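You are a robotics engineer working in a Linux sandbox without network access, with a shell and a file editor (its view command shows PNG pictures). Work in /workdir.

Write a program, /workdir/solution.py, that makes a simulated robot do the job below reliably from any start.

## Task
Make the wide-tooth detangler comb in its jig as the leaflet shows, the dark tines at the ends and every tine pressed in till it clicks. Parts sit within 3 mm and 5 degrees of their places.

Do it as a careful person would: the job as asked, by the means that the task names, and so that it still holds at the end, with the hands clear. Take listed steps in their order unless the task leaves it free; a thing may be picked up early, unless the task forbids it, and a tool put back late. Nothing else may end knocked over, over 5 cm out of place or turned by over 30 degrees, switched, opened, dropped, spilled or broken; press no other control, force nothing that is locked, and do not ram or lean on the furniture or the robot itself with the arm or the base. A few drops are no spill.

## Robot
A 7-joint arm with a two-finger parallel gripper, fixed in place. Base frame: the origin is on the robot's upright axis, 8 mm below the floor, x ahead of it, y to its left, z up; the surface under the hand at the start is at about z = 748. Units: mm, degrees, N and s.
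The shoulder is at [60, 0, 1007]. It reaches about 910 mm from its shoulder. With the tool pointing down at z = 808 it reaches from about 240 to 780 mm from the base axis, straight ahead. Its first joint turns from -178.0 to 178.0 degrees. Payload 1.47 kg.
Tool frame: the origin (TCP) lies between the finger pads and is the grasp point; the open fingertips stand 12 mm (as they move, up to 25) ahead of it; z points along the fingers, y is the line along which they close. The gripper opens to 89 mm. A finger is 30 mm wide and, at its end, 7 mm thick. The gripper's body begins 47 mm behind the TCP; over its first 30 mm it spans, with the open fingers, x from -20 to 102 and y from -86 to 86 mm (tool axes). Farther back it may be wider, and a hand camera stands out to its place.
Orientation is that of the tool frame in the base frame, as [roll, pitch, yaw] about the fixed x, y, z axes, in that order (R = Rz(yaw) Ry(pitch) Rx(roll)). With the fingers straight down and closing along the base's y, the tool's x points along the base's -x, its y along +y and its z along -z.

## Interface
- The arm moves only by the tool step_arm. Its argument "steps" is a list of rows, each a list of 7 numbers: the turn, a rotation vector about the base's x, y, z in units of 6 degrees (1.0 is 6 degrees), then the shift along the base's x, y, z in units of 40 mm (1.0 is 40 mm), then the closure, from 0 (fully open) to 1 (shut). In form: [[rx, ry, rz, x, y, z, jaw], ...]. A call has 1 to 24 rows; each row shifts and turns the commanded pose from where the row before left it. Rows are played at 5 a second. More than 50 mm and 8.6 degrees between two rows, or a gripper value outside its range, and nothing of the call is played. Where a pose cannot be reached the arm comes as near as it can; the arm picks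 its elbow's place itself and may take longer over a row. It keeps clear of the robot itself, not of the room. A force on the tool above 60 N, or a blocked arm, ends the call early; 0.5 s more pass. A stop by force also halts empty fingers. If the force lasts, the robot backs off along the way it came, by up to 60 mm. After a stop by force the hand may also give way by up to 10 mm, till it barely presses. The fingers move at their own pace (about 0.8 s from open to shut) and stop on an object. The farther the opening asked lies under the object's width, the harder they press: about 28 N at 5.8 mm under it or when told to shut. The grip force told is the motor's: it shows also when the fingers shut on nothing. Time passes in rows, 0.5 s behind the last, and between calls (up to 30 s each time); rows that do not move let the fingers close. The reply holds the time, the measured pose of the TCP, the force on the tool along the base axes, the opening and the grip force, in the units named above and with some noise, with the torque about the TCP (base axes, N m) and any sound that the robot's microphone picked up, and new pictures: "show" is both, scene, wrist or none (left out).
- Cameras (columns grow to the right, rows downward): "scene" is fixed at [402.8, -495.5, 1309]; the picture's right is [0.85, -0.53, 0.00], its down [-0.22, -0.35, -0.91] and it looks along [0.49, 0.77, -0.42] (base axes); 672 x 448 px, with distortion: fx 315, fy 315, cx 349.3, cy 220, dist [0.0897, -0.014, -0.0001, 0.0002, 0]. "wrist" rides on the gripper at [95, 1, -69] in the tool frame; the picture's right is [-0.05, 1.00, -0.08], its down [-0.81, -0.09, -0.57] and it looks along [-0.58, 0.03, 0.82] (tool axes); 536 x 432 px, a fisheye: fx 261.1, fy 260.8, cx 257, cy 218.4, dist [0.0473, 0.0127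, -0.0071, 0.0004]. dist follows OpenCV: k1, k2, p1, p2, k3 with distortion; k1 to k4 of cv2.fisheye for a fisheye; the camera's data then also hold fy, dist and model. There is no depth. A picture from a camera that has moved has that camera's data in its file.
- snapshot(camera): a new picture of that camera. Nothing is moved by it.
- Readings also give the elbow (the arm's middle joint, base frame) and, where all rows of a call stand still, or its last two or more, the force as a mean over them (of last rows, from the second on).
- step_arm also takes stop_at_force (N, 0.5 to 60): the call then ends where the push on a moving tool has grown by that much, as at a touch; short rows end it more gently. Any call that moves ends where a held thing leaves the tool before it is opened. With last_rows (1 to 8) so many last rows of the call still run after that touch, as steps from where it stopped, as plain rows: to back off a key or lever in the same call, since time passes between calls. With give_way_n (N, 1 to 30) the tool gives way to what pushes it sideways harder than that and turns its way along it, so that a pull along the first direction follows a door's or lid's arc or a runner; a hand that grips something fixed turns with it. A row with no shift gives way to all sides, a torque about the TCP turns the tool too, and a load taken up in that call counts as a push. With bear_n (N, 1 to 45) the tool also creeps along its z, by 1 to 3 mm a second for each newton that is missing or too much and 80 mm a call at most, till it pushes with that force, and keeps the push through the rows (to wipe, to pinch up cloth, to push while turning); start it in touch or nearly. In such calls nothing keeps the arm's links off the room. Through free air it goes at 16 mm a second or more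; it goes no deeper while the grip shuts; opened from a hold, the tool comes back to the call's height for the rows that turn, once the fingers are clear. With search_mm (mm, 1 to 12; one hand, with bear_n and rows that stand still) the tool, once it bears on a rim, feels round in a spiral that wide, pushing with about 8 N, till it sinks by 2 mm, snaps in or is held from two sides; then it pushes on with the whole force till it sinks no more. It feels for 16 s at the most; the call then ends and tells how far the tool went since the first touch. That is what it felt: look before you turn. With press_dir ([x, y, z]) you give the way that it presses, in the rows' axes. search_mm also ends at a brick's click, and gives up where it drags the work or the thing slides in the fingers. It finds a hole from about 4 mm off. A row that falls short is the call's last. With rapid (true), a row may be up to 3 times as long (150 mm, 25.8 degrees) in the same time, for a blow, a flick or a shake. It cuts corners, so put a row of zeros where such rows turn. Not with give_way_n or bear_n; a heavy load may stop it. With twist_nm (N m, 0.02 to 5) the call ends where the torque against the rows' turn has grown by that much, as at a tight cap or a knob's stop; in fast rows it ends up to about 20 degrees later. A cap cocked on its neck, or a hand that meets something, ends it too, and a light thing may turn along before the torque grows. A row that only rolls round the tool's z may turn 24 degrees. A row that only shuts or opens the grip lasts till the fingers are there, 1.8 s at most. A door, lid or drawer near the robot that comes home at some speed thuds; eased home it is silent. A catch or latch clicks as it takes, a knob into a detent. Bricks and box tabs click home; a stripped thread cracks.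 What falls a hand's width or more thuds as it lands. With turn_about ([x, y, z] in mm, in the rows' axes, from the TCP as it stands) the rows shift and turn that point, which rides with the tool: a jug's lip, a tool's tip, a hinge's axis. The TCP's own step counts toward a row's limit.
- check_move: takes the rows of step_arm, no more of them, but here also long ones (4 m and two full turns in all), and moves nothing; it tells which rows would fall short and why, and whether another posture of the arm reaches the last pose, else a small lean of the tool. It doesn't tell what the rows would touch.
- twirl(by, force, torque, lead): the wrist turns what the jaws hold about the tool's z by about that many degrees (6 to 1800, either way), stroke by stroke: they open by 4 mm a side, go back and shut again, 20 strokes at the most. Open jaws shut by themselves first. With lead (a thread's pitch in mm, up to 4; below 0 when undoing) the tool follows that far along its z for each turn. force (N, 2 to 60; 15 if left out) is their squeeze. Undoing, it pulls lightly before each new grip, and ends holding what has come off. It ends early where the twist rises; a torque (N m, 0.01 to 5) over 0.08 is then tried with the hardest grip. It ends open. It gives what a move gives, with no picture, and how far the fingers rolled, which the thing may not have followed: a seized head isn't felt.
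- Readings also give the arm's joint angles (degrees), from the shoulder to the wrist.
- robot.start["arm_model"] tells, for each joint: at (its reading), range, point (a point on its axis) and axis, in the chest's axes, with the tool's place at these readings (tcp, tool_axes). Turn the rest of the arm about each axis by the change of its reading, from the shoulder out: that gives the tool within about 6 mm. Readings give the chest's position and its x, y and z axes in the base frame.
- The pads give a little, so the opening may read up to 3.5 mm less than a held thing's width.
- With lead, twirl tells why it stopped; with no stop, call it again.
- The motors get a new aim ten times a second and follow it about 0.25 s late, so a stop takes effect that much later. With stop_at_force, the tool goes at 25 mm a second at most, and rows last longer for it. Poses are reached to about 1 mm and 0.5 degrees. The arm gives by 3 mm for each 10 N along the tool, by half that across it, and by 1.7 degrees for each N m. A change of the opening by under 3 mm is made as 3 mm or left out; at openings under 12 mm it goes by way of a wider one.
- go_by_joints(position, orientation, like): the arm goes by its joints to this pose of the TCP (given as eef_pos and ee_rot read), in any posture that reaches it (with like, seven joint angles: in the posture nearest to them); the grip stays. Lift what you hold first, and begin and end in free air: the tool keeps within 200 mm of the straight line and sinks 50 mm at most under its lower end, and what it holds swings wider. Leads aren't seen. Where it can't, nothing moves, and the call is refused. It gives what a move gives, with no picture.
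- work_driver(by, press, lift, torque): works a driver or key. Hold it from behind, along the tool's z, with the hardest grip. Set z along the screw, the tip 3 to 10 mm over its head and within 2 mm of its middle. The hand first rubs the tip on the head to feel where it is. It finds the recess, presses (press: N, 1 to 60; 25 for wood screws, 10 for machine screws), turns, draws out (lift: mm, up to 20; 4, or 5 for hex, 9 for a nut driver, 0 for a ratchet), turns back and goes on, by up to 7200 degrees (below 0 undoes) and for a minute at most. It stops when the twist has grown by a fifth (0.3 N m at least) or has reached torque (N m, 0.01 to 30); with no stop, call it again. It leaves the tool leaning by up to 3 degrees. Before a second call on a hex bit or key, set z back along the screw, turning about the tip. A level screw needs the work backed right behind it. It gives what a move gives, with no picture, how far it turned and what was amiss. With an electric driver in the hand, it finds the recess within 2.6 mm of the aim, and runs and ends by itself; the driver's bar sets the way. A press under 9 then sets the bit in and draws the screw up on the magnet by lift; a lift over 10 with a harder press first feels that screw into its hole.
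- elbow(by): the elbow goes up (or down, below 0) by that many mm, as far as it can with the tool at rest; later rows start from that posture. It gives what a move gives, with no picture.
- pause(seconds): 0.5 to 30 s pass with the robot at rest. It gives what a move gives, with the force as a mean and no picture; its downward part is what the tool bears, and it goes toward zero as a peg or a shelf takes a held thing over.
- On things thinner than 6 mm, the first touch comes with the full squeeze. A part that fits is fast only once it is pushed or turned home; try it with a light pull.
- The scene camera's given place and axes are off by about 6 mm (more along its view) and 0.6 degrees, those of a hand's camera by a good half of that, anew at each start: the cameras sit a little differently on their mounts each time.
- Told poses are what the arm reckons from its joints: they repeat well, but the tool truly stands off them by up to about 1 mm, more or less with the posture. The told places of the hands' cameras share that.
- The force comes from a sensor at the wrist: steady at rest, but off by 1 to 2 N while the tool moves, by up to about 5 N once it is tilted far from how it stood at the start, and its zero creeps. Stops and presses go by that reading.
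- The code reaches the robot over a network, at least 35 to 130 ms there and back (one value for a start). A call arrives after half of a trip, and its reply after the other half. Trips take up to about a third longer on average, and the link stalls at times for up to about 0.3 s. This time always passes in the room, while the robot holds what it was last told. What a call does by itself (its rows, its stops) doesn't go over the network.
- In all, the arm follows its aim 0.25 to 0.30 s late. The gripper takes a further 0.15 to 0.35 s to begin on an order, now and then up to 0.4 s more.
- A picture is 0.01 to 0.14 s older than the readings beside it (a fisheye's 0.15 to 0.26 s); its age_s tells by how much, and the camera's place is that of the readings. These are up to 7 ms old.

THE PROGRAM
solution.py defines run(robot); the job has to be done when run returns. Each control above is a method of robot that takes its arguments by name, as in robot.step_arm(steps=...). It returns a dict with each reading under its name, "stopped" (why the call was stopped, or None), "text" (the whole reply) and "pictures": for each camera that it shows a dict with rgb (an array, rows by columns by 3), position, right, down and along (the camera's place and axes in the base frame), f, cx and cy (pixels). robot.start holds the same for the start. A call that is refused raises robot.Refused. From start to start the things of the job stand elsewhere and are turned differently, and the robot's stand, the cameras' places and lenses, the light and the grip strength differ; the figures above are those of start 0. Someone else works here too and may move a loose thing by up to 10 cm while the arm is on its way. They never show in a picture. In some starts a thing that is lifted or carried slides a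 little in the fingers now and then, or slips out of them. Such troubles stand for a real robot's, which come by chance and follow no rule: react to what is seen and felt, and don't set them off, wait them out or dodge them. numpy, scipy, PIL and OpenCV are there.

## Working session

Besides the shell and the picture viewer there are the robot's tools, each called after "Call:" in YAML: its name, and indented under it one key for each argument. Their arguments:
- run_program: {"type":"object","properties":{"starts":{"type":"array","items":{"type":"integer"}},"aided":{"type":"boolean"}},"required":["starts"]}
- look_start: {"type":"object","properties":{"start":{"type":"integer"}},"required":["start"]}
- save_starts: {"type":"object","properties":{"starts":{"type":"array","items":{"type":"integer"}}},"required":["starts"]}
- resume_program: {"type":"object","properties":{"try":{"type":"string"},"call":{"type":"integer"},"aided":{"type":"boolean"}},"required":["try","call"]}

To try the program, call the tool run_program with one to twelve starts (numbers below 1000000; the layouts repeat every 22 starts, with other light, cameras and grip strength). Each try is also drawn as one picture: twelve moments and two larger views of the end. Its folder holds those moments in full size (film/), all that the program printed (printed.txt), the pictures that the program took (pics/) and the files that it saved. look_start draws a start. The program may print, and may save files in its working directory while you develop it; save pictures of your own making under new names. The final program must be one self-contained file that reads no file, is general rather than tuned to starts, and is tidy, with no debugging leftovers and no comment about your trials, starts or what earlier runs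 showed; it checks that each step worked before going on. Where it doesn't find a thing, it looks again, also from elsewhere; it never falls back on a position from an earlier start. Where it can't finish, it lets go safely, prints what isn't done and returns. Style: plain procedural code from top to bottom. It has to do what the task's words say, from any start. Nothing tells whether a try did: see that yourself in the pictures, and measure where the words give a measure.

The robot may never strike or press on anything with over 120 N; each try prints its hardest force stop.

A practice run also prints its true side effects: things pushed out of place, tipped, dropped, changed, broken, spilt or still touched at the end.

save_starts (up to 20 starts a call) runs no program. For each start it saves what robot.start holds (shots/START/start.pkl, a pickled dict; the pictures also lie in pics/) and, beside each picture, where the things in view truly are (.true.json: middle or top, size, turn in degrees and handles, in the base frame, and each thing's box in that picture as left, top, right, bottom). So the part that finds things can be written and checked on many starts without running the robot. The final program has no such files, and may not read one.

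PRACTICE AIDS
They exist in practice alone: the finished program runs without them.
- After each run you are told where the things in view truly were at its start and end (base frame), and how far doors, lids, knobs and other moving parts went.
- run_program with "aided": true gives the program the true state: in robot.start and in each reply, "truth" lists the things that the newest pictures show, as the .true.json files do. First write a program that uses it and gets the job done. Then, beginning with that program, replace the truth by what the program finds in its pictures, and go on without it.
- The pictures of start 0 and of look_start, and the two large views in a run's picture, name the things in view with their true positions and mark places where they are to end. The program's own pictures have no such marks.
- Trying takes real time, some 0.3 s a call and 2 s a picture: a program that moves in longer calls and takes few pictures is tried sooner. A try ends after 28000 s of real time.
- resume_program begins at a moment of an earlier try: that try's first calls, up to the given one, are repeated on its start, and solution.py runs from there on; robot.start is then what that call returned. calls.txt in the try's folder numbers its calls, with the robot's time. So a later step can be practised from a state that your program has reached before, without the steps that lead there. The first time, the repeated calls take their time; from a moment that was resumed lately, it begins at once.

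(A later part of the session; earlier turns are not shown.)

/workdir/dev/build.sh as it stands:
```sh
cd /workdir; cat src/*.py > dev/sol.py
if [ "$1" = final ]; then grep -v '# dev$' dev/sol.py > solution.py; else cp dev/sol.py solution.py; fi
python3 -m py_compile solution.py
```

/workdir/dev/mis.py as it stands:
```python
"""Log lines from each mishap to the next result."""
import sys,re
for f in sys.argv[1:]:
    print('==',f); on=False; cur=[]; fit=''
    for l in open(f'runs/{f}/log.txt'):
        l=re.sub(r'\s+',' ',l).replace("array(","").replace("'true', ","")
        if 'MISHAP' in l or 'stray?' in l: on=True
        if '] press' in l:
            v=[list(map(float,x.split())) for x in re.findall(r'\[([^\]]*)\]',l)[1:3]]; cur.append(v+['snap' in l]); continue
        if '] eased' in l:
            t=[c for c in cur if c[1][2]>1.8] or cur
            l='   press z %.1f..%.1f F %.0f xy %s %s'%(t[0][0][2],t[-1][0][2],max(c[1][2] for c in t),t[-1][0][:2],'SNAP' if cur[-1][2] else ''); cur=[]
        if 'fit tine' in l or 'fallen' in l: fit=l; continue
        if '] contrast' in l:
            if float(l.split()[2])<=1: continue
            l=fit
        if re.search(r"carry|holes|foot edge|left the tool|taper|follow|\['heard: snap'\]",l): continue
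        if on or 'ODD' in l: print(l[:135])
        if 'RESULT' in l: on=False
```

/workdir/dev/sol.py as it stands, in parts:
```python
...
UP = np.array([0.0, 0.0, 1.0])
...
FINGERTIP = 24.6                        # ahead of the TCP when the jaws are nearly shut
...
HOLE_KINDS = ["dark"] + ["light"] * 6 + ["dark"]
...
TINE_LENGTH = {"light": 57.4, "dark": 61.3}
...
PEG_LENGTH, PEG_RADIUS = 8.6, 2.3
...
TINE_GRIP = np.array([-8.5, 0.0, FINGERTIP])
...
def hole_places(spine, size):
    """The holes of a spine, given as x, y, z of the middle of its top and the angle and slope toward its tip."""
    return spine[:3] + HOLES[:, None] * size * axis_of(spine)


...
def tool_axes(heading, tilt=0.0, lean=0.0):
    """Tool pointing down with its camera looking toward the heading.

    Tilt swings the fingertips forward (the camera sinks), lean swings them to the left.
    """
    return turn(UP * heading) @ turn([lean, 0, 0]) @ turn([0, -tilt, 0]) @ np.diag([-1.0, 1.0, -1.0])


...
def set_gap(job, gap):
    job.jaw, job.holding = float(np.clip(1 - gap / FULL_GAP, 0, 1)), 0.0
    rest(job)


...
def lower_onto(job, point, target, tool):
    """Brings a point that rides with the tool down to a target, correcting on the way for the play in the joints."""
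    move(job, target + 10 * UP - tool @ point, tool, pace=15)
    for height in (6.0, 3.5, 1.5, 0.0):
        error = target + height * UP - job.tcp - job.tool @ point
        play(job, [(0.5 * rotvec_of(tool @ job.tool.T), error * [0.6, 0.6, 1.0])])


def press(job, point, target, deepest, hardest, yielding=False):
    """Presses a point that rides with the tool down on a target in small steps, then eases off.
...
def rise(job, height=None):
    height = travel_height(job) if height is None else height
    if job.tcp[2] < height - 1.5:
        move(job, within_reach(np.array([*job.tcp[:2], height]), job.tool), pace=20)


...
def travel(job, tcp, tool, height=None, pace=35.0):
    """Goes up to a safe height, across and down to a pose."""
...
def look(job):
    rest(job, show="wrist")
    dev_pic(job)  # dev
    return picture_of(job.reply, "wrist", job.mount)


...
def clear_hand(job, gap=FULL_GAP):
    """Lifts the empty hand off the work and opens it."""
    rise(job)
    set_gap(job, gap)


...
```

Call:
run_program:
  starts: [108,109,110,111,112,113,114,115,116,117,118,119]

```text
start 108: the program ran to its end; ended at 821 s after 630 calls; force stops 1, the hardest at 60 N; side effects: none; picture: runs/044_start108/film.png
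truly, at the start (base frame, mm): comb spine middle [429.0, 318.0, 741.0], turned -65.0 degrees; end tine middle [715.0, 337.0, 767.0], turned -96.0 degrees; comb tine middle [594.0, 351.0, 765.0], turned -96.0 degrees; comb tine middle [590.0, -51.0, 765.0], turned -96.0 degrees; comb tine middle [674.0, 342.0, 765.0], turned -96.0 degrees; comb tine middle [550.0, -47.0, 765.0], turned -96.0 degrees; comb tine middle [630.0, -56.0, 765.0], turned -96.0 degrees; comb tine middle [670.0, -60.0, 765.0], turned -96.0 degrees; end tine middle [634.0, 346.0, 767.0], turned -96.0 degrees; dial middle [49.0, 343.0, 888.0], turned to 0.0 degrees (shut 0.0, open 355.0); kitchen timer middle [49.0, 343.0, 857.0], turned -102.0 degrees; jojoba roller bottle middle [534.0, -133.0, 764.0], turned -109.0 degrees; rosemary roller bottle middle [504.0, -225.0, 764.0], turned -123.0 degrees
truly, at the end (base frame, mm): comb spine middle [632.0, 145.0, 749.0], turned -96.0 degrees; end tine middle [630.0, 132.0, 779.0], turned -83.0 degrees; comb tine middle [640.0, 219.0, 777.0], turned -94.0 degrees; comb tine middle [635.0, 176.0, 777.0], turned -137.0 degrees; comb tine middle [632.0, 147.0, 777.0], turned -20.0 degrees; comb tine middle [634.0, 162.0, 777.0], turned 40.0 degrees; comb tine middle [637.0, 190.0, 777.0], turned -140.0 degrees; comb tine middle [638.0, 205.0, 777.0], turned -137.0 degrees; end tine middle [642.0, 234.0, 779.0], turned -48.0 degrees; comb leaflet middle [846.0, 91.0, 855.0], turned -98.0 degrees; jojoba roller bottle middle [534.0, -133.0, 764.0], turned -109.0 degrees; lavender roller bottle middle [655.0, -171.0, 764.0], turned -151.0 degrees
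truly, parts that move: dial turns from 0 (shut) to 355 (open) degrees: 0 at the start, 0 to 0 on the way, 0 at the end
tine 1: the part slipped out of the fingers
tine 6: the part slipped out of the fingers
done: the spine is in its jig and all eight tines have clicked in

start 109: the program ran to its end; ended at 687 s after 531 calls; force stops 0; side effects: none; picture: runs/044_start109/film.png
truly, at the start (base frame, mm): comb spine middle [447.0, 61.0, 750.0], turned 45.0 degrees; end tine middle [624.0, -84.0, 777.0], turned -97.0 degrees; comb tine middle [589.0, 323.0, 775.0], turned -97.0 degrees; comb tine middle [630.0, 318.0, 775.0], turned -97.0 degrees; comb tine middle [582.0, -79.0, 775.0], turned -97.0 degrees; comb tine middle [541.0, -74.0, 775.0], turned -97.0 degrees; comb tine middle [672.0, 313.0, 775.0], turned -97.0 degrees; comb tine middle [666.0, -89.0, 775.0], turned -97.0 degrees; end tine middle [714.0, 308.0, 777.0], turned -97.0 degrees; jojoba roller bottle middle [504.0, -124.0, 772.0], turned -106.0 degrees; lavender roller bottle middle [576.0, -155.0, 772.0], turned -156.0 degrees; rosemary roller bottle middle [499.0, -243.0, 772.0], turned -146.0 degrees; rosehip roller bottle middle [578.0, -282.0, 772.0], turned -91.0 degrees; green roller ball middle [471.0, -346.0, 757.0], turned -97.0 degrees; yellow roller ball middle [465.0, -394.0, 757.0], turned -97.0 degrees
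truly, at the end (base frame, mm): comb spine middle [627.0, 116.0, 758.0], turned -97.0 degrees; end tine middle [638.0, 208.0, 790.0], turned 169.0 degrees; comb tine middle [631.0, 149.0, 788.0], turned -20.0 degrees; comb tine middle [629.0, 134.0, 788.0], turned -20.0 degrees; comb tine middle [634.0, 178.0, 788.0], turned -141.0 degrees; comb tine middle [633.0, 163.0, 788.0], turned -98.0 degrees; comb tine middle [627.0, 119.0, 788.0], turned 172.0 degrees; comb tine middle [636.0, 193.0, 788.0], turned -97.0 degrees; end tine middle [626.0, 104.0, 790.0], turned -85.0 degrees; comb leaflet middle [850.0, 163.0, 863.0], turned -96.0 degrees; jojoba roller bottle middle [504.0, -124.0, 772.0], turned -106.0 degrees; lavender roller bottle middle [576.0, -155.0, 772.0], turned -156.0 degrees
spine: it didn't sink into the jig
done: the spine is in its jig and all eight tines have clicked in

start 110: the program ran to its end; ended at 849 s after 677 calls; force stops 0; side effects: none; picture: runs/044_start110/film.png
truly, at the start (base frame, mm): comb spine middle [504.0, 276.0, 759.0], turned 59.0 degrees; end tine middle [621.0, 418.0, 784.0], turned -90.0 degrees; comb tine middle [541.0, 419.0, 782.0], turned -90.0 degrees; comb tine middle [581.0, 418.0, 782.0], turned -90.0 degrees; comb tine middle [661.0, 418.0, 782.0], turned -90.0 degrees; comb tine middle [539.0, 19.0, 782.0], turned -90.0 degrees; comb tine middle [620.0, 18.0, 782.0], turned -90.0 degrees; comb tine middle [580.0, 18.0, 782.0], turned -90.0 degrees; end tine middle [660.0, 18.0, 784.0], turned -90.0 degrees; jojoba roller bottle middle [457.0, -96.0, 777.0], turned -27.0 degrees; rosemary roller bottle middle [535.0, -106.0, 777.0], turned -147.0 degrees; rosehip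 roller bottle middle [601.0, -146.0, 777.0], turned -108.0 degrees; green roller ball middle [499.0, -268.0, 764.0], turned -90.0 degrees; lavender roller bottle middle [655.0, -65.0, 777.0], turned -141.0 degrees; yellow roller ball middle [499.0, -310.0, 764.0], turned -90.0 degrees
truly, at the end (base frame, mm): comb spine middle [600.0, 218.0, 766.0], turned -90.0 degrees; end tine middle [600.0, 206.0, 796.0], turned -91.0 degrees; comb tine middle [600.0, 249.0, 795.0], turned -15.0 degrees; comb tine middle [600.0, 235.0, 795.0], turned -15.0 degrees; comb tine middle [600.0, 220.0, 794.0], turned 0.0 degrees; comb tine middle [600.0, 292.0, 795.0], turned -46.0 degrees; comb tine middle [600.0, 263.0, 796.0], turned -78.0 degrees; comb tine middle [600.0, 278.0, 795.0], turned -133.0 degrees; end tine middle [600.0, 306.0, 796.0], turned -163.0 degrees; comb leaflet middle [837.0, 176.0, 875.0], turned -89.0 degrees; lavender roller bottle middle [655.0, -65.0, 777.0], turned -141.0 degrees; rosemary roller bottle middle [535.0, -106.0, 777.0], turned -147.0 degrees; jojoba roller bottle middle [457.0, -96.0, 777.0], turned -27.0 degrees
truly, parts that move: dial turns from 0 (shut) to 355 (open) degrees: 0 at the start, 0 to 0 on the way, 0 at the end
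spine: the fingers didn't get the part
tine 1: the part slipped out of the fingers
tine 3: the part slipped out of the fingers
done: the spine is in its jig and all eight tines have clicked in

start 111: the program ran to its end; ended at 517 s after 435 calls; force stops 0; side effects: none; picture: runs/044_start111/film.png
truly, at the start (base frame, mm): comb spine middle [574.0, -6.0, 748.0], turned -164.0 degrees; end tine middle [767.0, 31.0, 776.0], turned -8.0 degrees; comb tine middle [371.0, 85.0, 774.0], turned -8.0 degrees; comb tine middle [773.0, 75.0, 774.0], turned -8.0 degrees; comb tine middle [389.0, 219.0, 774.0], turned -8.0 degrees; comb tine middle [377.0, 130.0, 774.0], turned -8.0 degrees; comb tine middle [779.0, 120.0, 774.0], turned -8.0 degrees; comb tine middle [785.0, 164.0, 774.0], turned -8.0 degrees; end tine middle [383.0, 174.0, 776.0], turned -8.0 degrees; comb leaflet middle [565.0, 350.0, 863.0], turned -14.0 degrees
truly, at the end (base frame, mm): comb spine middle [577.0, 125.0, 756.0], turned -8.0 degrees; end tine middle [479.0, 138.0, 790.0], turned 53.0 degrees; comb tine middle [511.0, 134.0, 788.0], turned 36.0 degrees; comb tine middle [543.0, 129.0, 788.0], turned 97.0 degrees; comb tine middle [495.0, 136.0, 788.0], turned -53.0 degrees; comb tine middle [527.0, 132.0, 789.0], turned 36.0 degrees; comb tine middle [559.0, 127.0, 789.0], turned 101.0 degrees; comb tine middle [574.0, 125.0, 788.0], turned 115.0 degrees; end tine middle [590.0, 123.0, 790.0], turned -19.0 degrees; comb leaflet middle [565.0, 350.0, 863.0], turned -14.0 degrees; lavender roller bottle middle [866.0, 145.0, 768.0], turned -15.0 degrees; jojoba roller bottle middle [858.0, -11.0, 768.0], turned -22.0 degrees; rosemary roller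 bottle middle [930.0, 40.0, 768.0], turned -29.0 degrees
truly, parts that move: dial turns from 0 (shut) to 355 (open) degrees: 0 at the start, 0 to 0 on the way, 0 at the end
done: the spine is in its jig and all eight tines have clicked in

start 112: the program ran to its end; ended at 635 s after 519 calls; force stops 0; side effects: none; picture: runs/044_start112/film.png
truly, at the start (base frame, mm): comb spine middle [550.0, 148.0, 760.0], turned 69.0 degrees; end tine middle [737.0, 366.0, 786.0], turned -95.0 degrees; comb tine middle [611.0, 378.0, 784.0], turned -95.0 degrees; comb tine middle [653.0, 374.0, 784.0], turned -95.0 degrees; comb tine middle [695.0, 370.0, 784.0], turned -95.0 degrees; comb tine middle [574.0, -21.0, 784.0], turned -95.0 degrees; comb tine middle [659.0, -28.0, 784.0], turned -95.0 degrees; comb tine middle [701.0, -32.0, 784.0], turned -95.0 degrees; end tine middle [617.0, -25.0, 786.0], turned -95.0 degrees; jojoba roller bottle middle [509.0, -163.0, 779.0], turned -95.0 degrees; dial middle [85.0, 390.0, 906.0], turned to 0.0 degrees (shut 0.0, open 355.0); rosemary roller bottle middle [562.0, -162.0, 779.0], turned -127.0 degrees; kitchen timer middle [85.0, 390.0, 875.0], turned -60.0 degrees
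truly, at the end (base frame, mm): comb spine middle [655.0, 172.0, 768.0], turned -95.0 degrees; end tine middle [655.0, 160.0, 800.0], turned -83.0 degrees; comb tine middle [658.0, 205.0, 798.0], turned -16.0 degrees; comb tine middle [657.0, 190.0, 798.0], turned -15.0 degrees; comb tine middle [656.0, 175.0, 798.0], turned -66.0 degrees; comb tine middle [663.0, 250.0, 798.0], turned -108.0 degrees; comb tine middle [660.0, 220.0, 798.0], turned -130.0 degrees; comb tine middle [661.0, 235.0, 798.0], turned -136.0 degrees; end tine middle [664.0, 265.0, 800.0], turned 174.0 degrees; comb leaflet middle [894.0, 118.0, 877.0], turned -101.0 degrees; rosemary roller bottle middle [562.0, -162.0, 779.0], turned -127.0 degrees; rosehip roller bottle middle [712.0, -180.0, 779.0], turned -67.0 degrees
truly, parts that move: dial turns from 0 (shut) to 355 (open) degrees: 0 at the start, 0 to 0 on the way, 0 at the end
tine 2: the part slipped out of the fingers
done: the spine is in its jig and all eight tines have clicked in

start 113: the program ran to its end; ended at 599 s after 528 calls; force stops 0; side effects: none; picture: runs/044_start113/film.png
truly, at the start (base frame, mm): comb spine middle [281.0, -524.0, 757.0], turned 8.0 degrees; end tine middle [498.0, -562.0, 783.0], turned -174.0 degrees; comb tine middle [490.0, -481.0, 781.0], turned -174.0 degrees; comb tine middle [494.0, -522.0, 781.0], turned -174.0 degrees; comb tine middle [96.0, -563.0, 781.0], turned -174.0 degrees; comb tine middle [92.0, -522.0, 781.0], turned -174.0 degrees; comb tine middle [100.0, -603.0, 781.0], turned -174.0 degrees; comb tine middle [105.0, -643.0, 781.0], turned -174.0 degrees; end tine middle [502.0, -602.0, 783.0], turned -174.0 degrees; jojoba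 roller bottle middle [-84.0, -483.0, 777.0], turned -123.0 degrees; rosemary roller bottle middle [-33.0, -576.0, 777.0], turned 132.0 degrees; green roller ball middle [-194.0, -512.0, 763.0], turned -174.0 degrees; lavender roller bottle middle [54.0, -594.0, 777.0], turned -158.0 degrees; yellow roller ball middle [-238.0, -517.0, 763.0], turned -174.0 degrees; rosehip roller bottle middle [-91.0, -696.0, 777.0], turned -123.0 degrees
truly, at the end (base frame, mm): comb spine middle [297.0, -562.0, 765.0], turned -174.0 degrees; end tine middle [386.0, -553.0, 795.0], turned -86.0 degrees; comb tine middle [357.0, -556.0, 794.0], turned -172.0 degrees; comb tine middle [371.0, -554.0, 794.0], turned 142.0 degrees; comb tine middle [299.0, -561.0, 794.0], turned 169.0 degrees; comb tine middle [328.0, -559.0, 794.0], turned -130.0 degrees; comb tine middle [314.0, -560.0, 794.0], turned 64.0 degrees; comb tine middle [343.0, -557.0, 794.0], turned 141.0 degrees; end tine middle [285.0, -563.0, 795.0], turned -161.0 degrees; comb leaflet middle [409.0, -783.0, 877.0], turned 177.0 degrees; lavender roller bottle middle [54.0, -594.0, 777.0], turned -158.0 degrees
done: the spine is in its jig and all eight tines have clicked in

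start 114: the program ran to its end; ended at 877 s after 680 calls; force stops 0; side effects: none; picture: runs/044_start114/film.png
truly, at the start (base frame, mm): comb spine middle [773.0, -104.0, 757.0], turned 124.0 degrees; end tine middle [397.0, -400.0, 782.0], turned -138.0 degrees; comb tine middle [695.0, -132.0, 780.0], turned -138.0 degrees; comb tine middle [748.0, -191.0, 780.0], turned -138.0 degrees; comb tine middle [775.0, -221.0, 780.0], turned -138.0 degrees; comb tine middle [424.0, -429.0, 780.0], turned -138.0 degrees; comb tine middle [451.0, -459.0, 780.0], turned -138.0 degrees; comb tine middle [478.0, -489.0, 780.0], turned -138.0 degrees; end tine middle [721.0, -162.0, 782.0], turned -138.0 degrees; stirring rod middle [358.0, 303.0, 936.0], turned -107.0 degrees; dial middle [247.0, 256.0, 904.0], turned to 0.0 degrees (shut 0.0, open 355.0); kitchen timer middle [247.0, 256.0, 873.0], turned -130.0 degrees; utensil pot middle [364.0, 323.0, 895.0], turned -107.0 degrees
truly, at the end (base frame, mm): comb spine middle [586.0, -310.0, 765.0], turned -138.0 degrees; end tine middle [651.0, -251.0, 795.0], turned -98.0 degrees; comb tine middle [609.0, -290.0, 793.0], turned -58.0 degrees; comb tine middle [598.0, -299.0, 793.0], turned 39.0 degrees; comb tine middle [587.0, -309.0, 793.0], turned -126.0 degrees; comb tine middle [619.0, -280.0, 793.0], turned -138.0 degrees; comb tine middle [630.0, -271.0, 793.0], turned -178.0 degrees; comb tine middle [640.0, -261.0, 793.0], turned -179.0 degrees; end tine middle [577.0, -318.0, 795.0], turned -180.0 degrees; comb leaflet middle [712.0, -544.0, 883.0], turned -135.0 degrees; jojoba roller bottle middle [354.0, -465.0, 778.0], turned -157.0 degrees; lavender roller bottle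 middle [391.0, -564.0, 778.0], turned -130.0 degrees
truly, parts that move: dial turns from 0 (shut) to 355 (open) degrees: 0 at the start, 0 to 0 on the way, 0 at the end
spine: something was in the fingers' way
tine 6: the part slipped out of the fingers
tine 8: the part slipped out of the fingers
tine 8: the part slipped out of the fingers
done: the spine is in its jig and all eight tines have clicked in

start 115: the program ran to its end; ended at 566 s after 471 calls; force stops 0; side effects: none; picture: runs/044_start115/film.png
truly, at the start (base frame, mm): comb spine middle [548.0, 119.0, 747.0], turned -85.0 degrees; end tine middle [677.0, 304.0, 774.0], turned -101.0 degrees; comb tine middle [718.0, 296.0, 772.0], turned -101.0 degrees; comb tine middle [680.0, -104.0, 772.0], turned -101.0 degrees; comb tine middle [759.0, 288.0, 772.0], turned -101.0 degrees; comb tine middle [558.0, -80.0, 772.0], turned -101.0 degrees; comb tine middle [599.0, -88.0, 772.0], turned -101.0 degrees; comb tine middle [639.0, -96.0, 772.0], turned -101.0 degrees; end tine middle [637.0, 312.0, 774.0], turned -101.0 degrees; jojoba roller bottle middle [485.0, -165.0, 770.0], turned -44.0 degrees; rosemary roller bottle middle [516.0, -299.0, 770.0], turned -123.0 degrees; lavender roller bottle middle [630.0, -199.0, 770.0], turned -86.0 degrees; rosehip roller bottle middle [640.0, -255.0, 770.0], turned -86.0 degrees; green roller ball middle [467.0, -343.0, 754.0], turned -101.0 degrees; yellow roller ball middle [457.0, -391.0, 754.0], turned -101.0 degrees
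truly, at the end (base frame, mm): comb spine middle [658.0, 104.0, 755.0], turned -101.0 degrees; end tine middle [656.0, 92.0, 787.0], turned -104.0 degrees; comb tine middle [661.0, 121.0, 785.0], turned -11.0 degrees; comb tine middle [673.0, 179.0, 785.0], turned -145.0 degrees; comb tine middle [659.0, 106.0, 785.0], turned -87.0 degrees; comb tine middle [664.0, 135.0, 785.0], turned -102.0 degrees; comb tine middle [667.0, 150.0, 785.0], turned -144.0 degrees; comb tine middle [670.0, 164.0, 785.0], turned -145.0 degrees; end tine middle [676.0, 194.0, 787.0], turned -26.0 degrees; comb leaflet middle [851.0, -58.0, 862.0], turned -93.0 degrees; lavender roller bottle middle [630.0, -199.0, 770.0], turned -86.0 degrees; jojoba roller bottle middle [485.0, -165.0, 770.0], turned -44.0 degrees; rosehip roller bottle middle [640.0, -255.0, 770.0], turned -86.0 degrees
done: the spine is in its jig and all eight tines have clicked in

start 116: the program ran to its end; ended at 684 s after 528 calls; force stops 0; side effects: none; picture: runs/044_start116/film.png
truly, at the start (base frame, mm): comb spine middle [448.0, 184.0, 745.0], turned 133.0 degrees; end tine middle [642.0, 475.0, 772.0], turned -88.0 degrees; comb tine middle [517.0, 471.0, 770.0], turned -88.0 degrees; comb tine middle [559.0, 472.0, 770.0], turned -88.0 degrees; comb tine middle [600.0, 473.0, 770.0], turned -88.0 degrees; comb tine middle [530.0, 71.0, 770.0], turned -88.0 degrees; comb tine middle [614.0, 74.0, 770.0], turned -88.0 degrees; comb tine middle [656.0, 75.0, 770.0], turned -88.0 degrees; end tine middle [572.0, 72.0, 772.0], turned -88.0 degrees; jojoba roller bottle middle [458.0, -68.0, 767.0], turned -101.0 degrees; rosemary roller bottle middle [534.0, -169.0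, 767.0], turned -68.0 degrees; green roller ball middle [502.0, -210.0, 752.0], turned -88.0 degrees; yellow roller ball middle [504.0, -257.0, 752.0], turned -88.0 degrees; lavender roller bottle middle [619.0, -17.0, 767.0], turned -66.0 degrees; rosehip roller bottle middle [676.0, -131.0, 767.0], turned -37.0 degrees
truly, at the end (base frame, mm): comb spine middle [586.0, 272.0, 753.0], turned -88.0 degrees; end tine middle [586.0, 260.0, 785.0], turned -5.0 degrees; comb tine middle [585.0, 305.0, 783.0], turned -10.0 degrees; comb tine middle [586.0, 290.0, 783.0], turned -14.0 degrees; comb tine middle [586.0, 275.0, 783.0], turned -11.0 degrees; comb tine middle [584.0, 350.0, 783.0], turned -88.0 degrees; comb tine middle [585.0, 320.0, 783.0], turned -88.0 degrees; comb tine middle [584.0, 335.0, 783.0], turned -129.0 degrees; end tine middle [583.0, 365.0, 785.0], turned 155.0 degrees; comb leaflet middle [844.0, 267.0, 876.0], turned -88.0 degrees; lavender roller bottle middle [619.0, -17.0, 767.0], turned -66.0 degrees
tine 8: the part slipped out of the fingers
done: the spine is in its jig and all eight tines have clicked in

start 117: the program ran to its end; ended at 474 s after 356 calls; force stops 0; side effects: none; picture: runs/044_start117/film.png
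truly, at the start (base frame, mm): comb spine middle [676.0, 196.0, 743.0], turned -91.0 degrees; end tine middle [552.0, 27.0, 768.0], turned -86.0 degrees; comb tine middle [526.0, 426.0, 766.0], turned -86.0 degrees; comb tine middle [566.0, 428.0, 766.0], turned -86.0 degrees; comb tine middle [646.0, 434.0, 766.0], turned -86.0 degrees; comb tine middle [606.0, 431.0, 766.0], turned -86.0 degrees; comb tine middle [592.0, 29.0, 766.0], turned -86.0 degrees; comb tine middle [672.0, 34.0, 766.0], turned -86.0 degrees; end tine middle [632.0, 32.0, 768.0], turned -86.0 degrees; jojoba roller bottle middle [484.0, -58.0, 765.0], turned -53.0 degrees; lavender roller bottle middle [607.0, -81.0, 765.0], turned -82.0 degrees
truly, at the end (base frame, mm): comb spine middle [599.0, 231.0, 751.0], turned -86.0 degrees; end tine middle [593.0, 318.0, 781.0], turned -45.0 degrees; comb tine middle [596.0, 276.0, 779.0], turned -7.0 degrees; comb tine middle [597.0, 261.0, 779.0], turned -7.0 degrees; comb tine middle [599.0, 234.0, 779.0], turned -75.0 degrees; comb tine middle [598.0, 248.0, 779.0], turned -9.0 degrees; comb tine middle [595.0, 290.0, 779.0], turned -44.0 degrees; comb tine middle [594.0, 304.0, 779.0], turned -126.0 degrees; end tine middle [600.0, 219.0, 781.0], turned -86.0 degrees; comb leaflet middle [825.0, 258.0, 863.0], turned -82.0 degrees; lavender roller bottle middle [607.0, -81.0, 765.0], turned -82.0 degrees; jojoba roller bottle middle [484.0, -58.0, 765.0], turned -53.0 degrees
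done: the spine is in its jig and all eight tines have clicked in

start 118: the program ran to its end; ended at 494 s after 385 calls; force stops 0; side effects: none; picture: runs/044_start118/film.png
truly, at the start (base frame, mm): comb spine middle [40.0, -465.0, 751.0], turned -67.0 degrees; end tine middle [532.0, -473.0, 777.0], turned -166.0 degrees; comb tine middle [522.0, -434.0, 775.0], turned -166.0 degrees; comb tine middle [542.0, -512.0, 775.0], turned -166.0 degrees; comb tine middle [552.0, -552.0, 775.0], turned -166.0 degrees; comb tine middle [135.0, -533.0, 775.0], turned -166.0 degrees; comb tine middle [155.0, -612.0, 775.0], turned -166.0 degrees; comb tine middle [165.0, -651.0, 775.0], turned -166.0 degrees; end tine middle [145.0, -572.0, 777.0], turned -166.0 degrees; jojoba roller bottle middle [4.0, -565.0, 775.0], turned -125.0 degrees; lavender roller bottle middle [47.0, -660.0, 775.0], turned 135.0 degrees; rosemary roller bottle middle [-91.0, -608.0, 775.0], turned -131.0 degrees
truly, at the end (base frame, mm): comb spine middle [343.0, -542.0, 759.0], turned -166.0 degrees; end tine middle [429.0, -520.0, 789.0], turned -76.0 degrees; comb tine middle [415.0, -524.0, 787.0], turned -166.0 degrees; comb tine middle [359.0, -538.0, 787.0], turned -76.0 degrees; comb tine middle [345.0, -542.0, 787.0], turned -155.0 degrees; comb tine middle [373.0, -534.0, 787.0], turned -125.0 degrees; comb tine middle [387.0, -531.0, 787.0], turned 154.0 degrees; comb tine middle [401.0, -527.0, 787.0], turned 154.0 degrees; end tine middle [331.0, -545.0, 789.0], turned -166.0 degrees; comb leaflet middle [314.0, -787.0, 867.0], turned -171.0 degrees; lavender roller bottle middle [47.0, -660.0, 775.0], turned 135.0 degrees; jojoba roller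 bottle middle [4.0, -565.0, 775.0], turned -125.0 degrees
done: the spine is in its jig and all eight tines have clicked in

start 119: the program ran to its end; ended at 461 s after 357 calls; force stops 0; side effects: none; picture: runs/044_start119/film.png
truly, at the start (base frame, mm): comb spine middle [469.0, -153.0, 761.0], turned -56.0 degrees; end tine middle [835.0, -152.0, 787.0], turned -135.0 degrees; comb tine middle [748.0, -64.0, 785.0], turned -135.0 degrees; comb tine middle [777.0, -94.0, 785.0], turned -135.0 degrees; comb tine middle [806.0, -123.0, 785.0], turned -135.0 degrees; comb tine middle [464.0, -346.0, 785.0], turned -135.0 degrees; comb tine middle [493.0, -375.0, 785.0], turned -135.0 degrees; comb tine middle [551.0, -434.0, 785.0], turned -135.0 degrees; end tine middle [522.0, -405.0, 787.0], turned -135.0 degrees; jojoba roller bottle middle [359.0, -348.0, 784.0], turned -167.0 degrees; rosemary roller bottle middle [400.0, -463.0, 784.0], turned 177.0 degrees; green roller ball middle [240.0, -514.0, 768.0], turned -135.0 degrees; rosehip roller bottle middle [366.0, -534.0, 784.0], turned -122.0 degrees; yellow roller ball middle [206.0, -549.0, 768.0], turned -135.0 degrees; lavender roller bottle middle [473.0, -520.0, 784.0], turned -114.0 degrees
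truly, at the end (base frame, mm): comb spine middle [649.0, -249.0, 769.0], turned -135.0 degrees; end tine middle [640.0, -258.0, 801.0], turned -58.0 degrees; comb tine middle [672.0, -227.0, 798.0], turned -58.0 degrees; comb tine middle [661.0, -237.0, 798.0], turned -59.0 degrees; comb tine middle [651.0, -248.0, 798.0], turned -104.0 degrees; comb tine middle [693.0, -206.0, 798.0], turned -95.0 degrees; comb tine middle [682.0, -216.0, 798.0], turned -135.0 degrees; comb tine middle [703.0, -195.0, 798.0], turned -134.0 degrees; end tine middle [714.0, -185.0, 800.0], turned 134.0 degrees; comb leaflet middle [809.0, -411.0, 890.0], turned -133.0 degrees; jojoba roller bottle middle [359.0, -348.0, 784.0], turned -167.0 degrees; lavender roller bottle middle [473.0, -520.0, 784.0], turned -114.0 degrees; rosemary roller bottle middle [400.0, -463.0, 784.0], turned 177.0 degrees
truly, parts that move: dial turns from 0 (shut) to 355 (open) degrees: 0 at the start, 0 to 0 on the way, 0 at the end
done: the spine is in its jig and all eight tines have clicked in
```

```bash
cd /workdir && python3 dev/mis.py 044_start110 | cut -c1-170; grep -n "RESULT\|snap\|eased" runs/044_start110/log.txt | cut -c1-200
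```

```text
== 044_start110
[33] MISHAP the fingers didn't get the part [ 49. 101. 34.] 
[39] spine grip (7.596175557170703, 0, 0.0, 0.0) 
[43] over spine [ 436.55 303.37 767.17 -112.98 -0.07] None 
[47] gap 15.1 15.18 [-0.02 0.23 0.15] 27.9 
[48] held spine [ 1.18 0.06 -1.32] [0.23 0.67] 0.47 None 
[53] held spine [-0.52 0.29 0.5 ] [ 0.01 -0.32] -0.15 None 
[61] spine down [ 0.51 -0.19 7.42] [-0.9 0.4 0.3] 
[62] spine rubbed [-0.01 -0.17 0.94] [-2.8 -1.2 2.7] 
[76] spine off [-0.28 0.06 1.6 ] [-0.07 -0.05] 
[76] RESULT spine 
[92] MISHAP the part slipped out of the fingers [84. 49. 79.] 
[97] stray? [119. 54. 5.] 
[104] fit tine dark [119.14 54.6 5.21] [ 4.63 -4.69] level 0.33 None 
[104] flat ease -9.19 
[104] loose grip 8.37 (0, 14, 22, 0, 0, 6.0, 3.6) 
   press z 1.0..1.0 F 2 xy [0.63, -0.57] 
[128] gap 10.1 10.29 [-0.03 -0.03 -0.03] 27.5 
[138] stray? [60. 74. 5.] 
[145] fit tine dark [60.03 74.4 5.36] [50.33 -0.88] level 0.29 None 
[145] flat ease 12.71 
   press z 0.5..0.5 F 3 xy [0.3, -0.37] 
[167] ground 1.33 
[168] gap 10.1 10.29 [-0.14 -0.13 0. ] 27.5 
[172] foot [0.5 1.1] None 58.0 [ 6.9 0. 44.22] 
   press z -0.0..-4.4 F 9 xy [0.9, -0.57] 
[194] nudge [-1.29 1.45 0.43] 
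   press z 5.0..0.1 F 12 xy [-1.16, 0.99] SNAP
[218] RESULT 0 1 [23.9, 34.8, 6.3, 88.1, -4.4, 57.3, 121.6] 
[296] MISHAP the part slipped out of the fingers [-76. 56. 78.] 
[301] stray? [-86. 45. 5.] 
[308] fit tine light [-85.88 45.45 4.68] [-41.5 0.96] level 0.39 None 
[308] flat ease -50.43 
[308] loose grip 9.72 (0, 22, 21, 0, -0.5, 3.3, 4.3) 
   press z 0.2..0.2 F 4 xy [-0.43, -0.14] 
[333] gap 8.6 8.69 [-0.03 -0.03 -0.01] 27.6 
[344] stray? [-61. 75. 5.] 
[351] fit tine light [-60.49 74.46 4.47] [29.92 -0.38] level 0.39 None 
[351] flat ease 13.99 
   press z 0.4..0.4 F 3 xy [0.4, -0.27] 
[373] ground 1.24 
[374] gap 8.3 8.69 [-0.26 -0.48 0.42] 27.7 
[378] foot [0.25 1.7 ] None 58.0 [ 6.3 0. 44.89] 
   press z 0.9..-7.4 F 9 xy [-0.66, 0.93] SNAP
[398] RESULT 2 1 [-18.0, 34.1, 44.7, 123.0, 40.2, 4.6, 94.3] 
29:[76] RESULT spine
55:[126]    eased [-0.13  0.02  0.9 ] -0.99 0.0
75:[167]    eased [ 0.26 -0.21  0.32] -0.53 0.0
94:[191]    eased [-0.03 -0.06  0.14] 0.04 4.37
109:[217] ODD 311.8 ['heard: snap'] [23.7, 34.4, 6.4, 88.9, -4.3, 56.2, 121.6] 0.0
110:[217]    press [-1.16  0.99  0.13] [-0.41 -0.19  9.72] 0.0 snap
111:[218]    eased [0.59 0.09 1.22] -4.95 4.82
112:[218] RESULT 0 1 [23.9, 34.8, 6.3, 88.1, -4.4, 57.3, 121.6]
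134:[254]    eased [0.82 0.04 0.94] 1.7 8.64
149:[280] ODD 374.7 ['heard: snap'] [19.7, 33.6, 9.7, 91.3, -6.0, 55.1, 121.7] 0.0
150:[280]    press [-0.28  1.25  0.38] [ 0.47 -0.36  8.86] 0.0 snap
151:[281]    eased [-0.34  0.17  2.36] -4.74 4.35
152:[281] RESULT 1 0 [19.9, 34.0, 9.6, 90.3, -6.1, 56.1, 121.7]
179:[331]    eased [0.33 0.19 0.51] -0.2 0.0
199:[373]    eased [-0.12 -0.35  2.62] -0.43 0.0
217:[396] ODD 521.6 ['heard: snap'] [-18.8, 34.6, 45.7, 123.1, 40.4, 4.0, 93.6] 8.3
218:[396]    press [-0.66  0.93 -7.39] [-0.06  0.25  7.16] 8.3 snap
219:[397]    eased [ 0.05 -0.16  1.06] -0.95 8.34
220:[398] RESULT 2 1 [-18.0, 34.1, 44.7, 123.0, 40.2, 4.6, 94.3]
241:[433]    eased [0.68 0.47 1.17] 0.98 9.93
242:[435] ODD 564.6 ['heard: snap'] [4.5, 38.0, 25.1, 94.9, -19.4, 51.5, 127.4] 8.3
244:[437] RESULT 3 0 [4.4, 37.7, 25.1, 95.6, -19.4, 51.0, 127.6]
266:[477]    eased [-0.01  0.    1.2 ] -0.88 11.52
279:[501] ODD 643.0 ['heard: snap'] [41.2, 31.5, -20.7, 96.5, 13.5, 53.9, 105.7] 0.0
280:[501]    press [-0.68  0.93  0.34] [0.09 0.05 7.81] 0.0 snap
281:[502]    eased [0.05 0.19 1.41] -4.98 4.64
282:[502] RESULT 4 0 [41.2, 31.7, -20.7, 96.1, 13.3, 54.6, 105.9]
303:[539]    eased [0.68 0.38 1.33] 0.64 9.13
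316:[563] ODD 715.6 ['heard: snap'] [45.3, 31.7, -26.7, 97.8, 16.6, 54.2, 102.5] 0.0
317:[563]    press [-0.59  1.49  0.37] [-0.01 -0.42  7.68] 0.0 snap
318:[564]    eased [0.22 0.09 0.88] -4.71 4.34
319:[564] RESULT 5 0 [45.2, 32.0, -26.7, 97.1, 16.4, 55.0, 102.6]
341:[604]    eased [-0.46  0.44  2.74] 0.24 10.81
356:[630] ODD 793.9 ['heard: snap'] [47.6, 31.8, -31.0, 99.1, 19.7, 54.1, 98.7] 0.0
357:[630]    press [-0.11  1.27  0.33] [ 0.14 -0.05  9.47] 0.0 snap
358:[631]    eased [0.05 0.74 1.57] -4.97 4.64
359:[631] RESULT 6 0 [47.5, 32.0, -31.0, 98.5, 19.5, 55.0, 98.8]
379:[665] ODD 830.8 ['heard: snap'] [46.7, 34.9, -30.6, 102.4, 23.3, 48.1, 95.6] 10.4
380:[665]    press [ -0.27   0.54 -10.73] [ 1.07 -2.02  6.14] 10.4 snap
381:[666]    eased [0.42 0.06 0.54] 1.38 9.35
382:[667] RESULT 7 0 [46.6, 35.2, -30.7, 101.7, 23.1, 49.0, 95.8]
```

View /workdir/runs/044_start110/film.png

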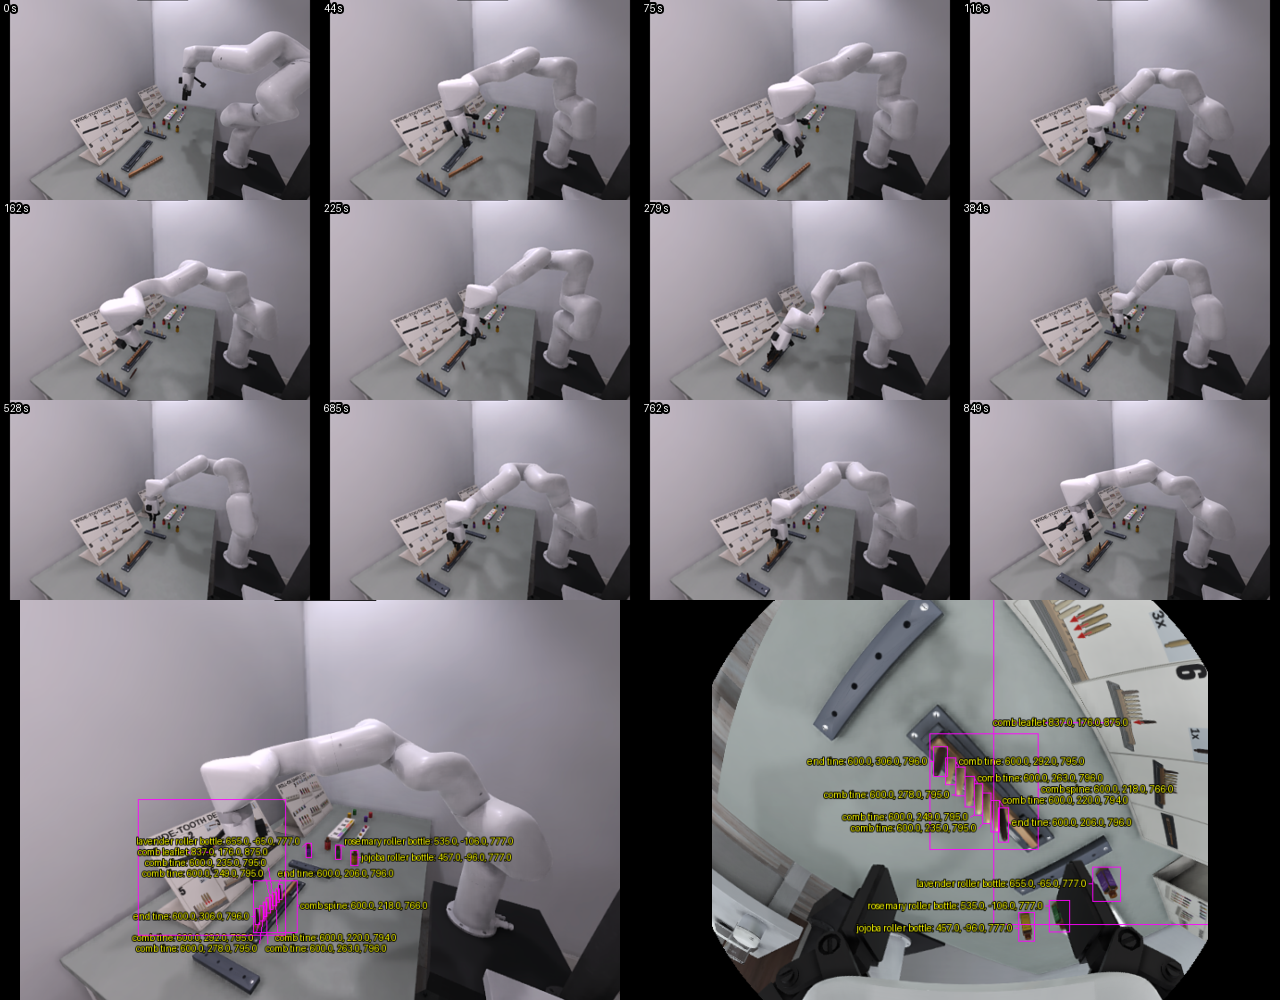

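```bash
cd /workdir && sed -n 222,245p runs/044_start110/log.txt | cut -c1-200; echo; for s in 108 109 110 111 112 113 114 115 116 117 118 119; do echo == $s; grep -B1 -A1 "heard: snap" runs/044_start$s/log.txt | grep -A2 eased | cut -c1-150; done; grep -n "RESULT\|snap$\|eased" runs/044_start111/log.txt | cut -c1-200
```

```text
[408] gap 8.6 8.69 [ 0.06 -0.22 -0.13] 27.8
[409] carry [-167.  -20.   62.] 0
[410] carry [-167.   55.   62.] 0
[411] carry [42. 50. 78.] 0
[414] holes [0.03 0.11 0.  ] 0.11 5 None
[414] foot edge 0.13
[414] foot [0.  2.6] None 20.0 [-8.66  0.   43.12]
[421]    press [-0.09  0.07  3.02] [0. 0. 0.] 8.6 
[422]    press [-0.09  0.17  0.92] [-0.03  0.22 -0.03] 8.6 
[423]    press [-0.09  0.17  0.32] [0.27 0.02 0.57] 8.6 
[424]    press [ 0.01  0.07 -0.98] [-0.53  0.92  2.87] 8.6 
[425]    press [ 0.28 -0.   -1.87] [-0.03  0.22  3.77] 8.6 
[426]    press [ 0.08 -0.   -2.57] [-0.43  0.92  5.57] 8.6 
[427]    press [ 0.06 -0.06 -3.25] [ 0.37 -0.48  5.87] 8.6 
[428]    press [-0.04 -0.16 -4.05] [-0.33  0.52  7.97] 8.6 
[429]    press [-0.07 -0.11 -4.53] [ 0.17 -0.08  9.47] 8.6 
[430]    press [ 0.33  0.09 -6.23] [-0.03  0.22 10.27] 8.6 
[431]    press [-0.2   0.14 -8.61] [ 0.58 -1.58  9.17] 8.6 
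[432]    press [ -0.3   -0.06 -10.91] [ 1.18 -2.68  8.07] 8.3 
[433]    eased [0.68 0.47 1.17] 0.98 9.93
[435] ODD 564.6 ['heard: snap'] [4.5, 38.0, 25.1, 94.9, -19.4, 51.5, 127.4] 8.3
[436] nudge [-3.07  1.2  -0.6 ]
[437] RESULT 3 0 [4.4, 37.7, 25.1, 95.6, -19.4, 51.0, 127.6]
[437] TAKE light [541.38 418.87 752.55] cost 9.6 heading -80.0 tilt 0.0

== 108
== 109
== 110
[433]    eased [0.68 0.47 1.17] 0.98 9.93
[435] ODD 564.6 ['heard: snap'] [4.5, 38.0, 25.1, 94.9, -19.4, 51.5, 127.4] 8.3
[436] nudge [-3.07  1.2  -0.6 ]
== 111
== 112
== 113
== 114
== 115
== 116
== 117
== 118
== 119
20:[60] RESULT spine
41:[94]    eased [1.12 0.23 0.95] 1.78 10.96
55:[118]    press [ 0.23 -0.15 -1.09] [0.08 0.15 7.16] 0.0 snap
56:[119]    eased [-0.2  -0.44  1.36] -0.62 1.71
57:[119] RESULT 0 0 [45.7, 6.8, -28.1, 131.0, 4.7, 43.2, 22.1]
79:[155]    eased [ 0.42  0.36 -0.2 ] 1.72 10.37
94:[180]    press [ 0.69  0.39 -1.16] [-0.48 -0.18  8.22] 0.0 snap
95:[181]    eased [0.   0.31 0.82] -2.77 3.93
96:[181] RESULT 1 0 [39.7, 9.5, -23.2, 128.2, 5.5, 43.4, 20.8]
118:[216]    press [  0.59   0.89 -14.17] [-1.09 -0.03  8.48] 9.5 snap
119:[217]    eased [ 0.68 -0.32  1.08] 0.51 13.66
120:[218] RESULT 2 0 [30.9, 17.7, -14.8, 126.6, 7.2, 36.4, 19.1]
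141:[252]    press [  0.11  -0.41 -12.84] [-2.91 -0.97  7.03] 9.5 snap
142:[253]    eased [1.32 0.66 0.53] 0.75 12.09
143:[254] RESULT 3 0 [22.4, 19.3, -7.0, 123.1, 3.5, 37.8, 20.7]
164:[288]    press [  0.25   0.2  -11.13] [-1.55 -0.08  7.68] 9.5 snap
165:[289]    eased [ 2.35  0.17 -0.52] 0.9 10.23
166:[290] RESULT 4 0 [17.6, 22.0, -3.6, 117.9, 3.7, 41.8, 19.4]
186:[323]    press [  0.17   0.12 -10.28] [-1.58 -0.32  7.48] 9.5 snap
187:[324]    eased [1.51 0.   1.08] 1.57 8.72
188:[325] RESULT 5 0 [15.2, 25.6, -1.9, 111.4, 3.0, 46.9, 19.2]
209:[360]    eased [ 2.56 -0.01  1.29] 2.59 8.32
229:[390]    press [-0.27  0.01 -1.15] [-1.76  0.26 14.37] 0.0 snap
230:[391]    eased [0.71 0.2  2.37] -4.23 5.39
231:[391] RESULT 6 0 [14.5, 20.9, -1.2, 111.0, 0.2, 47.9, 21.1]
250:[423]    press [-0.25  0.2  -9.44] [-2.24 -0.69  5.86] 11.8 snap
251:[424]    eased [1.61 0.28 0.36] 1.81 7.63
252:[425] RESULT 7 0 [10.8, 27.8, 2.0, 108.8, -1.5, 43.2, 21.6]
```

```bash
cd /workdir && cat dev/exp.py; cat dev/x_next.py; sed -n 430,445p runs/044_start110/calls.txt | cut -c1-160; ls runs/044_start110/p4*.pkl
```

```text
"""Builds solution.py = library + a job state from a pickle + an experiment body."""
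import sys,pickle,base64
def build(body, pkls):
    states=[pickle.load(open(f,'rb')) for f in pkls]
    blob=base64.b64encode(pickle.dumps([(p['tcp'],j) for p,j in states])).decode()
    src=open('dev/sol.py').read()+f'''

import base64
def run(robot):
    S=pickle.loads(base64.b64decode("{blob}"))
    j=min(S,key=lambda s:np.linalg.norm(s[0]-robot.start["eef_pos"]))[1]
    job=SimpleNamespace(robot=robot,**j)
    for k,v in dict(failed_grips=[],holding=False,spine=job.seat,last_seen=job.seat[:3],clicked=False,presses=0).items():
        if getattr(job,k,None) is None: setattr(job,k,v)
    take_reading(job,robot.start)
    experiment(job)
'''+open(body).read()
    open('solution.py','w').write(src)
if __name__=='__main__': build(sys.argv[1],sys.argv[2:])
def experiment(job):
    job.holding=0; job.failed_grips=[]; clear_hand(job)
    try: place_tine(job,len(job.fitted))
    except Trouble as t: print('TROUBLE',t)
    clear_hand(job); look(job)
430 559.6 s step_arm
431 560.4 s step_arm
432 561.2 s step_arm
433 562.2 s step_arm
434 563.4 s step_arm
435 564.6 s step_arm
436 565.8 s step_arm
437 567.4 s step_arm
438 569.0 s step_arm
439 574.4 s step_arm
440 577.8 s step_arm
441 579.3 s elbow
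442 580.5 s step_arm
443 583.0 s step_arm
444 583.8 s step_arm
445 584.6 s step_arm
runs/044_start110/p414.pkl
runs/044_start110/p457.pkl
```

```bash
cd /workdir && cat > dev/x_seat.py <<'E'
def show(job,tag):
    look(job)
    h=hole_places(job.spine,job.size)[3]
    print(tag,[(t['name'],t['centre'],t.get('tilt')) for t in job.reply['truth'] if ('tine' in t['name'] or 'spine' in t['name']) and np.linalg.norm((np.array(t['centre'])-h)[:2])<60])
def experiment(job):
    job.holding=0; job.jaw=1-22/89; job.clicked=False
    rise(job); show(job,'before')
    index=3
    tool = tool_axes(job.fixture[3])
    top = hole_places(job.spine, job.size)[index] + (TINE_LENGTH[HOLE_KINDS[index]] - PEG_LENGTH) * job.size * UP
    travel(job, top + 24 * UP - tool @ TINE_GRIP, tool, top[2] + FINGERTIP + 24)
    set_gap(job, 0)
    lower_onto(job, TINE_GRIP, top + 10 * UP, tool)
    print(press(job, TINE_GRIP, top, 4.0, lambda _: 25.0), job.clicked)
    clear_hand(job); show(job,'after')
E
python3 dev/exp.py dev/x_seat.py runs/044_start110/p414.pkl
```

```text
(no output)
```

Call:
resume_program:
  try: "044_start110"
  call: 437
  aided: true

```text
start 110: the program ran to its end; ended at 602 s after 39 calls; force stops 0; side effects: none; picture: runs/045_start110/film.png
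truly, at the start (base frame, mm): comb spine middle [504.0, 276.0, 759.0], turned 59.0 degrees; end tine middle [621.0, 418.0, 784.0], turned -90.0 degrees; comb tine middle [541.0, 419.0, 782.0], turned -90.0 degrees; comb tine middle [581.0, 418.0, 782.0], turned -90.0 degrees; comb tine middle [661.0, 418.0, 782.0], turned -90.0 degrees; comb tine middle [539.0, 19.0, 782.0], turned -90.0 degrees; comb tine middle [620.0, 18.0, 782.0], turned -90.0 degrees; comb tine middle [580.0, 18.0, 782.0], turned -90.0 degrees; end tine middle [660.0, 18.0, 784.0], turned -90.0 degrees; jojoba roller bottle middle [457.0, -96.0, 777.0], turned -27.0 degrees; rosemary roller bottle middle [535.0, -106.0, 777.0], turned -147.0 degrees; rosehip roller bottle middle [601.0, -146.0, 777.0], turned -108.0 degrees; green roller ball middle [499.0, -268.0, 764.0], turned -90.0 degrees; lavender roller bottle middle [655.0, -65.0, 777.0], turned -141.0 degrees; yellow roller ball middle [499.0, -310.0, 764.0], turned -90.0 degrees
truly, at the end (base frame, mm): comb spine middle [600.0, 218.0, 766.0], turned -90.0 degrees; end tine middle [621.0, 418.0, 784.0], turned -90.0 degrees; comb tine middle [541.0, 419.0, 782.0], turned -90.0 degrees; comb tine middle [581.0, 418.0, 782.0], turned -90.0 degrees; comb tine middle [661.0, 418.0, 782.0], turned -90.0 degrees; comb tine middle [600.0, 292.0, 795.0], turned -46.0 degrees; comb tine middle [601.0, 262.0, 795.0], turned -78.0 degrees; comb tine middle [600.0, 278.0, 795.0], turned -133.0 degrees; end tine middle [600.0, 306.0, 796.0], turned -163.0 degrees; comb leaflet middle [837.0, 176.0, 875.0], turned -89.0 degrees; lavender roller bottle middle [655.0, -65.0, 777.0], turned -141.0 degrees; rosemary roller bottle middle [535.0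, -106.0, 777.0], turned -147.0 degrees; jojoba roller bottle middle [457.0, -96.0, 777.0], turned -27.0 degrees; rosehip roller bottle middle [601.0, -146.0, 777.0], turned -108.0 degrees
truly, parts that move: dial turns from 0 (shut) to 355 (open) degrees: 0 at the start, 0 to 0 on the way, 0 at the end
before [('comb spine', [600.0, 218.0, 766.0], 0), ('comb tine', [600.0, 292.0, 795.0], 1), ('comb tine', [601.0, 262.0, 796.0], 3), ('comb tine', [600.0, 278.0, 795.0], 1), ('end tine', [600.0, 306.0, 796.0], 0)]
(-1.6943398470822046, 1.638770232624175) False
after [('comb spine', [600.0, 218.0, 766.0], 0), ('comb tine', [600.0, 292.0, 795.0], 1), ('comb tine', [601.0, 262.0, 795.0], 2), ('comb tine', [600.0, 278.0, 795.0], 0), ('end tine', [600.0, 306.0, 796.0], 0)]
```

```bash
cd /workdir && sh dev/build.sh && python3 - <<'E'
import pickle,glob,sys,numpy as np,collections,os
sys.path.insert(0,'dev')
C=collections.Counter()
for d in sorted(glob.glob('runs/0[2-4]*_start*')):
    if not os.path.exists(d+'/printed.txt') or 'done: the spine is in' not in open(d+'/printed.txt').read(): continue
    fs=sorted(glob.glob(d+'/p*.pkl'),key=lambda f:int(f.split('/p')[-1][:-4]))
    if not fs: continue
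    try: p,j=pickle.load(open(fs[-1],'rb'))
    except Exception as e: continue
    T=[t for t in p.get('truth') or [] if 'tine' in t['name']]
    if not T: continue
    tl=[t['tilt'] for t in T]; C.update(tl)
    if max(tl)>2: print(d,tl,[t['centre'][2] for t in T])
print(C)
E
echo; for f in runs/0[2-4]*_start*/log.txt; do n=$(grep -A3 "heard: snap" $f | grep -c "nudge"); [ $n -gt 0 ] && echo $f $n; done; cat runs/0[3-4]*_start*/log.txt | grep -c "RESULT [0-7]"
```

```text
runs/029_start27 [0, 0, 0, 0, 0, 178, 0, 0] [787.0, 785.0, 785.0, 785.0, 785.0, 786.0, 785.0, 787.0]
Counter({0: 122, 1: 19, 2: 2, 178: 1})

runs/044_start110/log.txt 1
248
```

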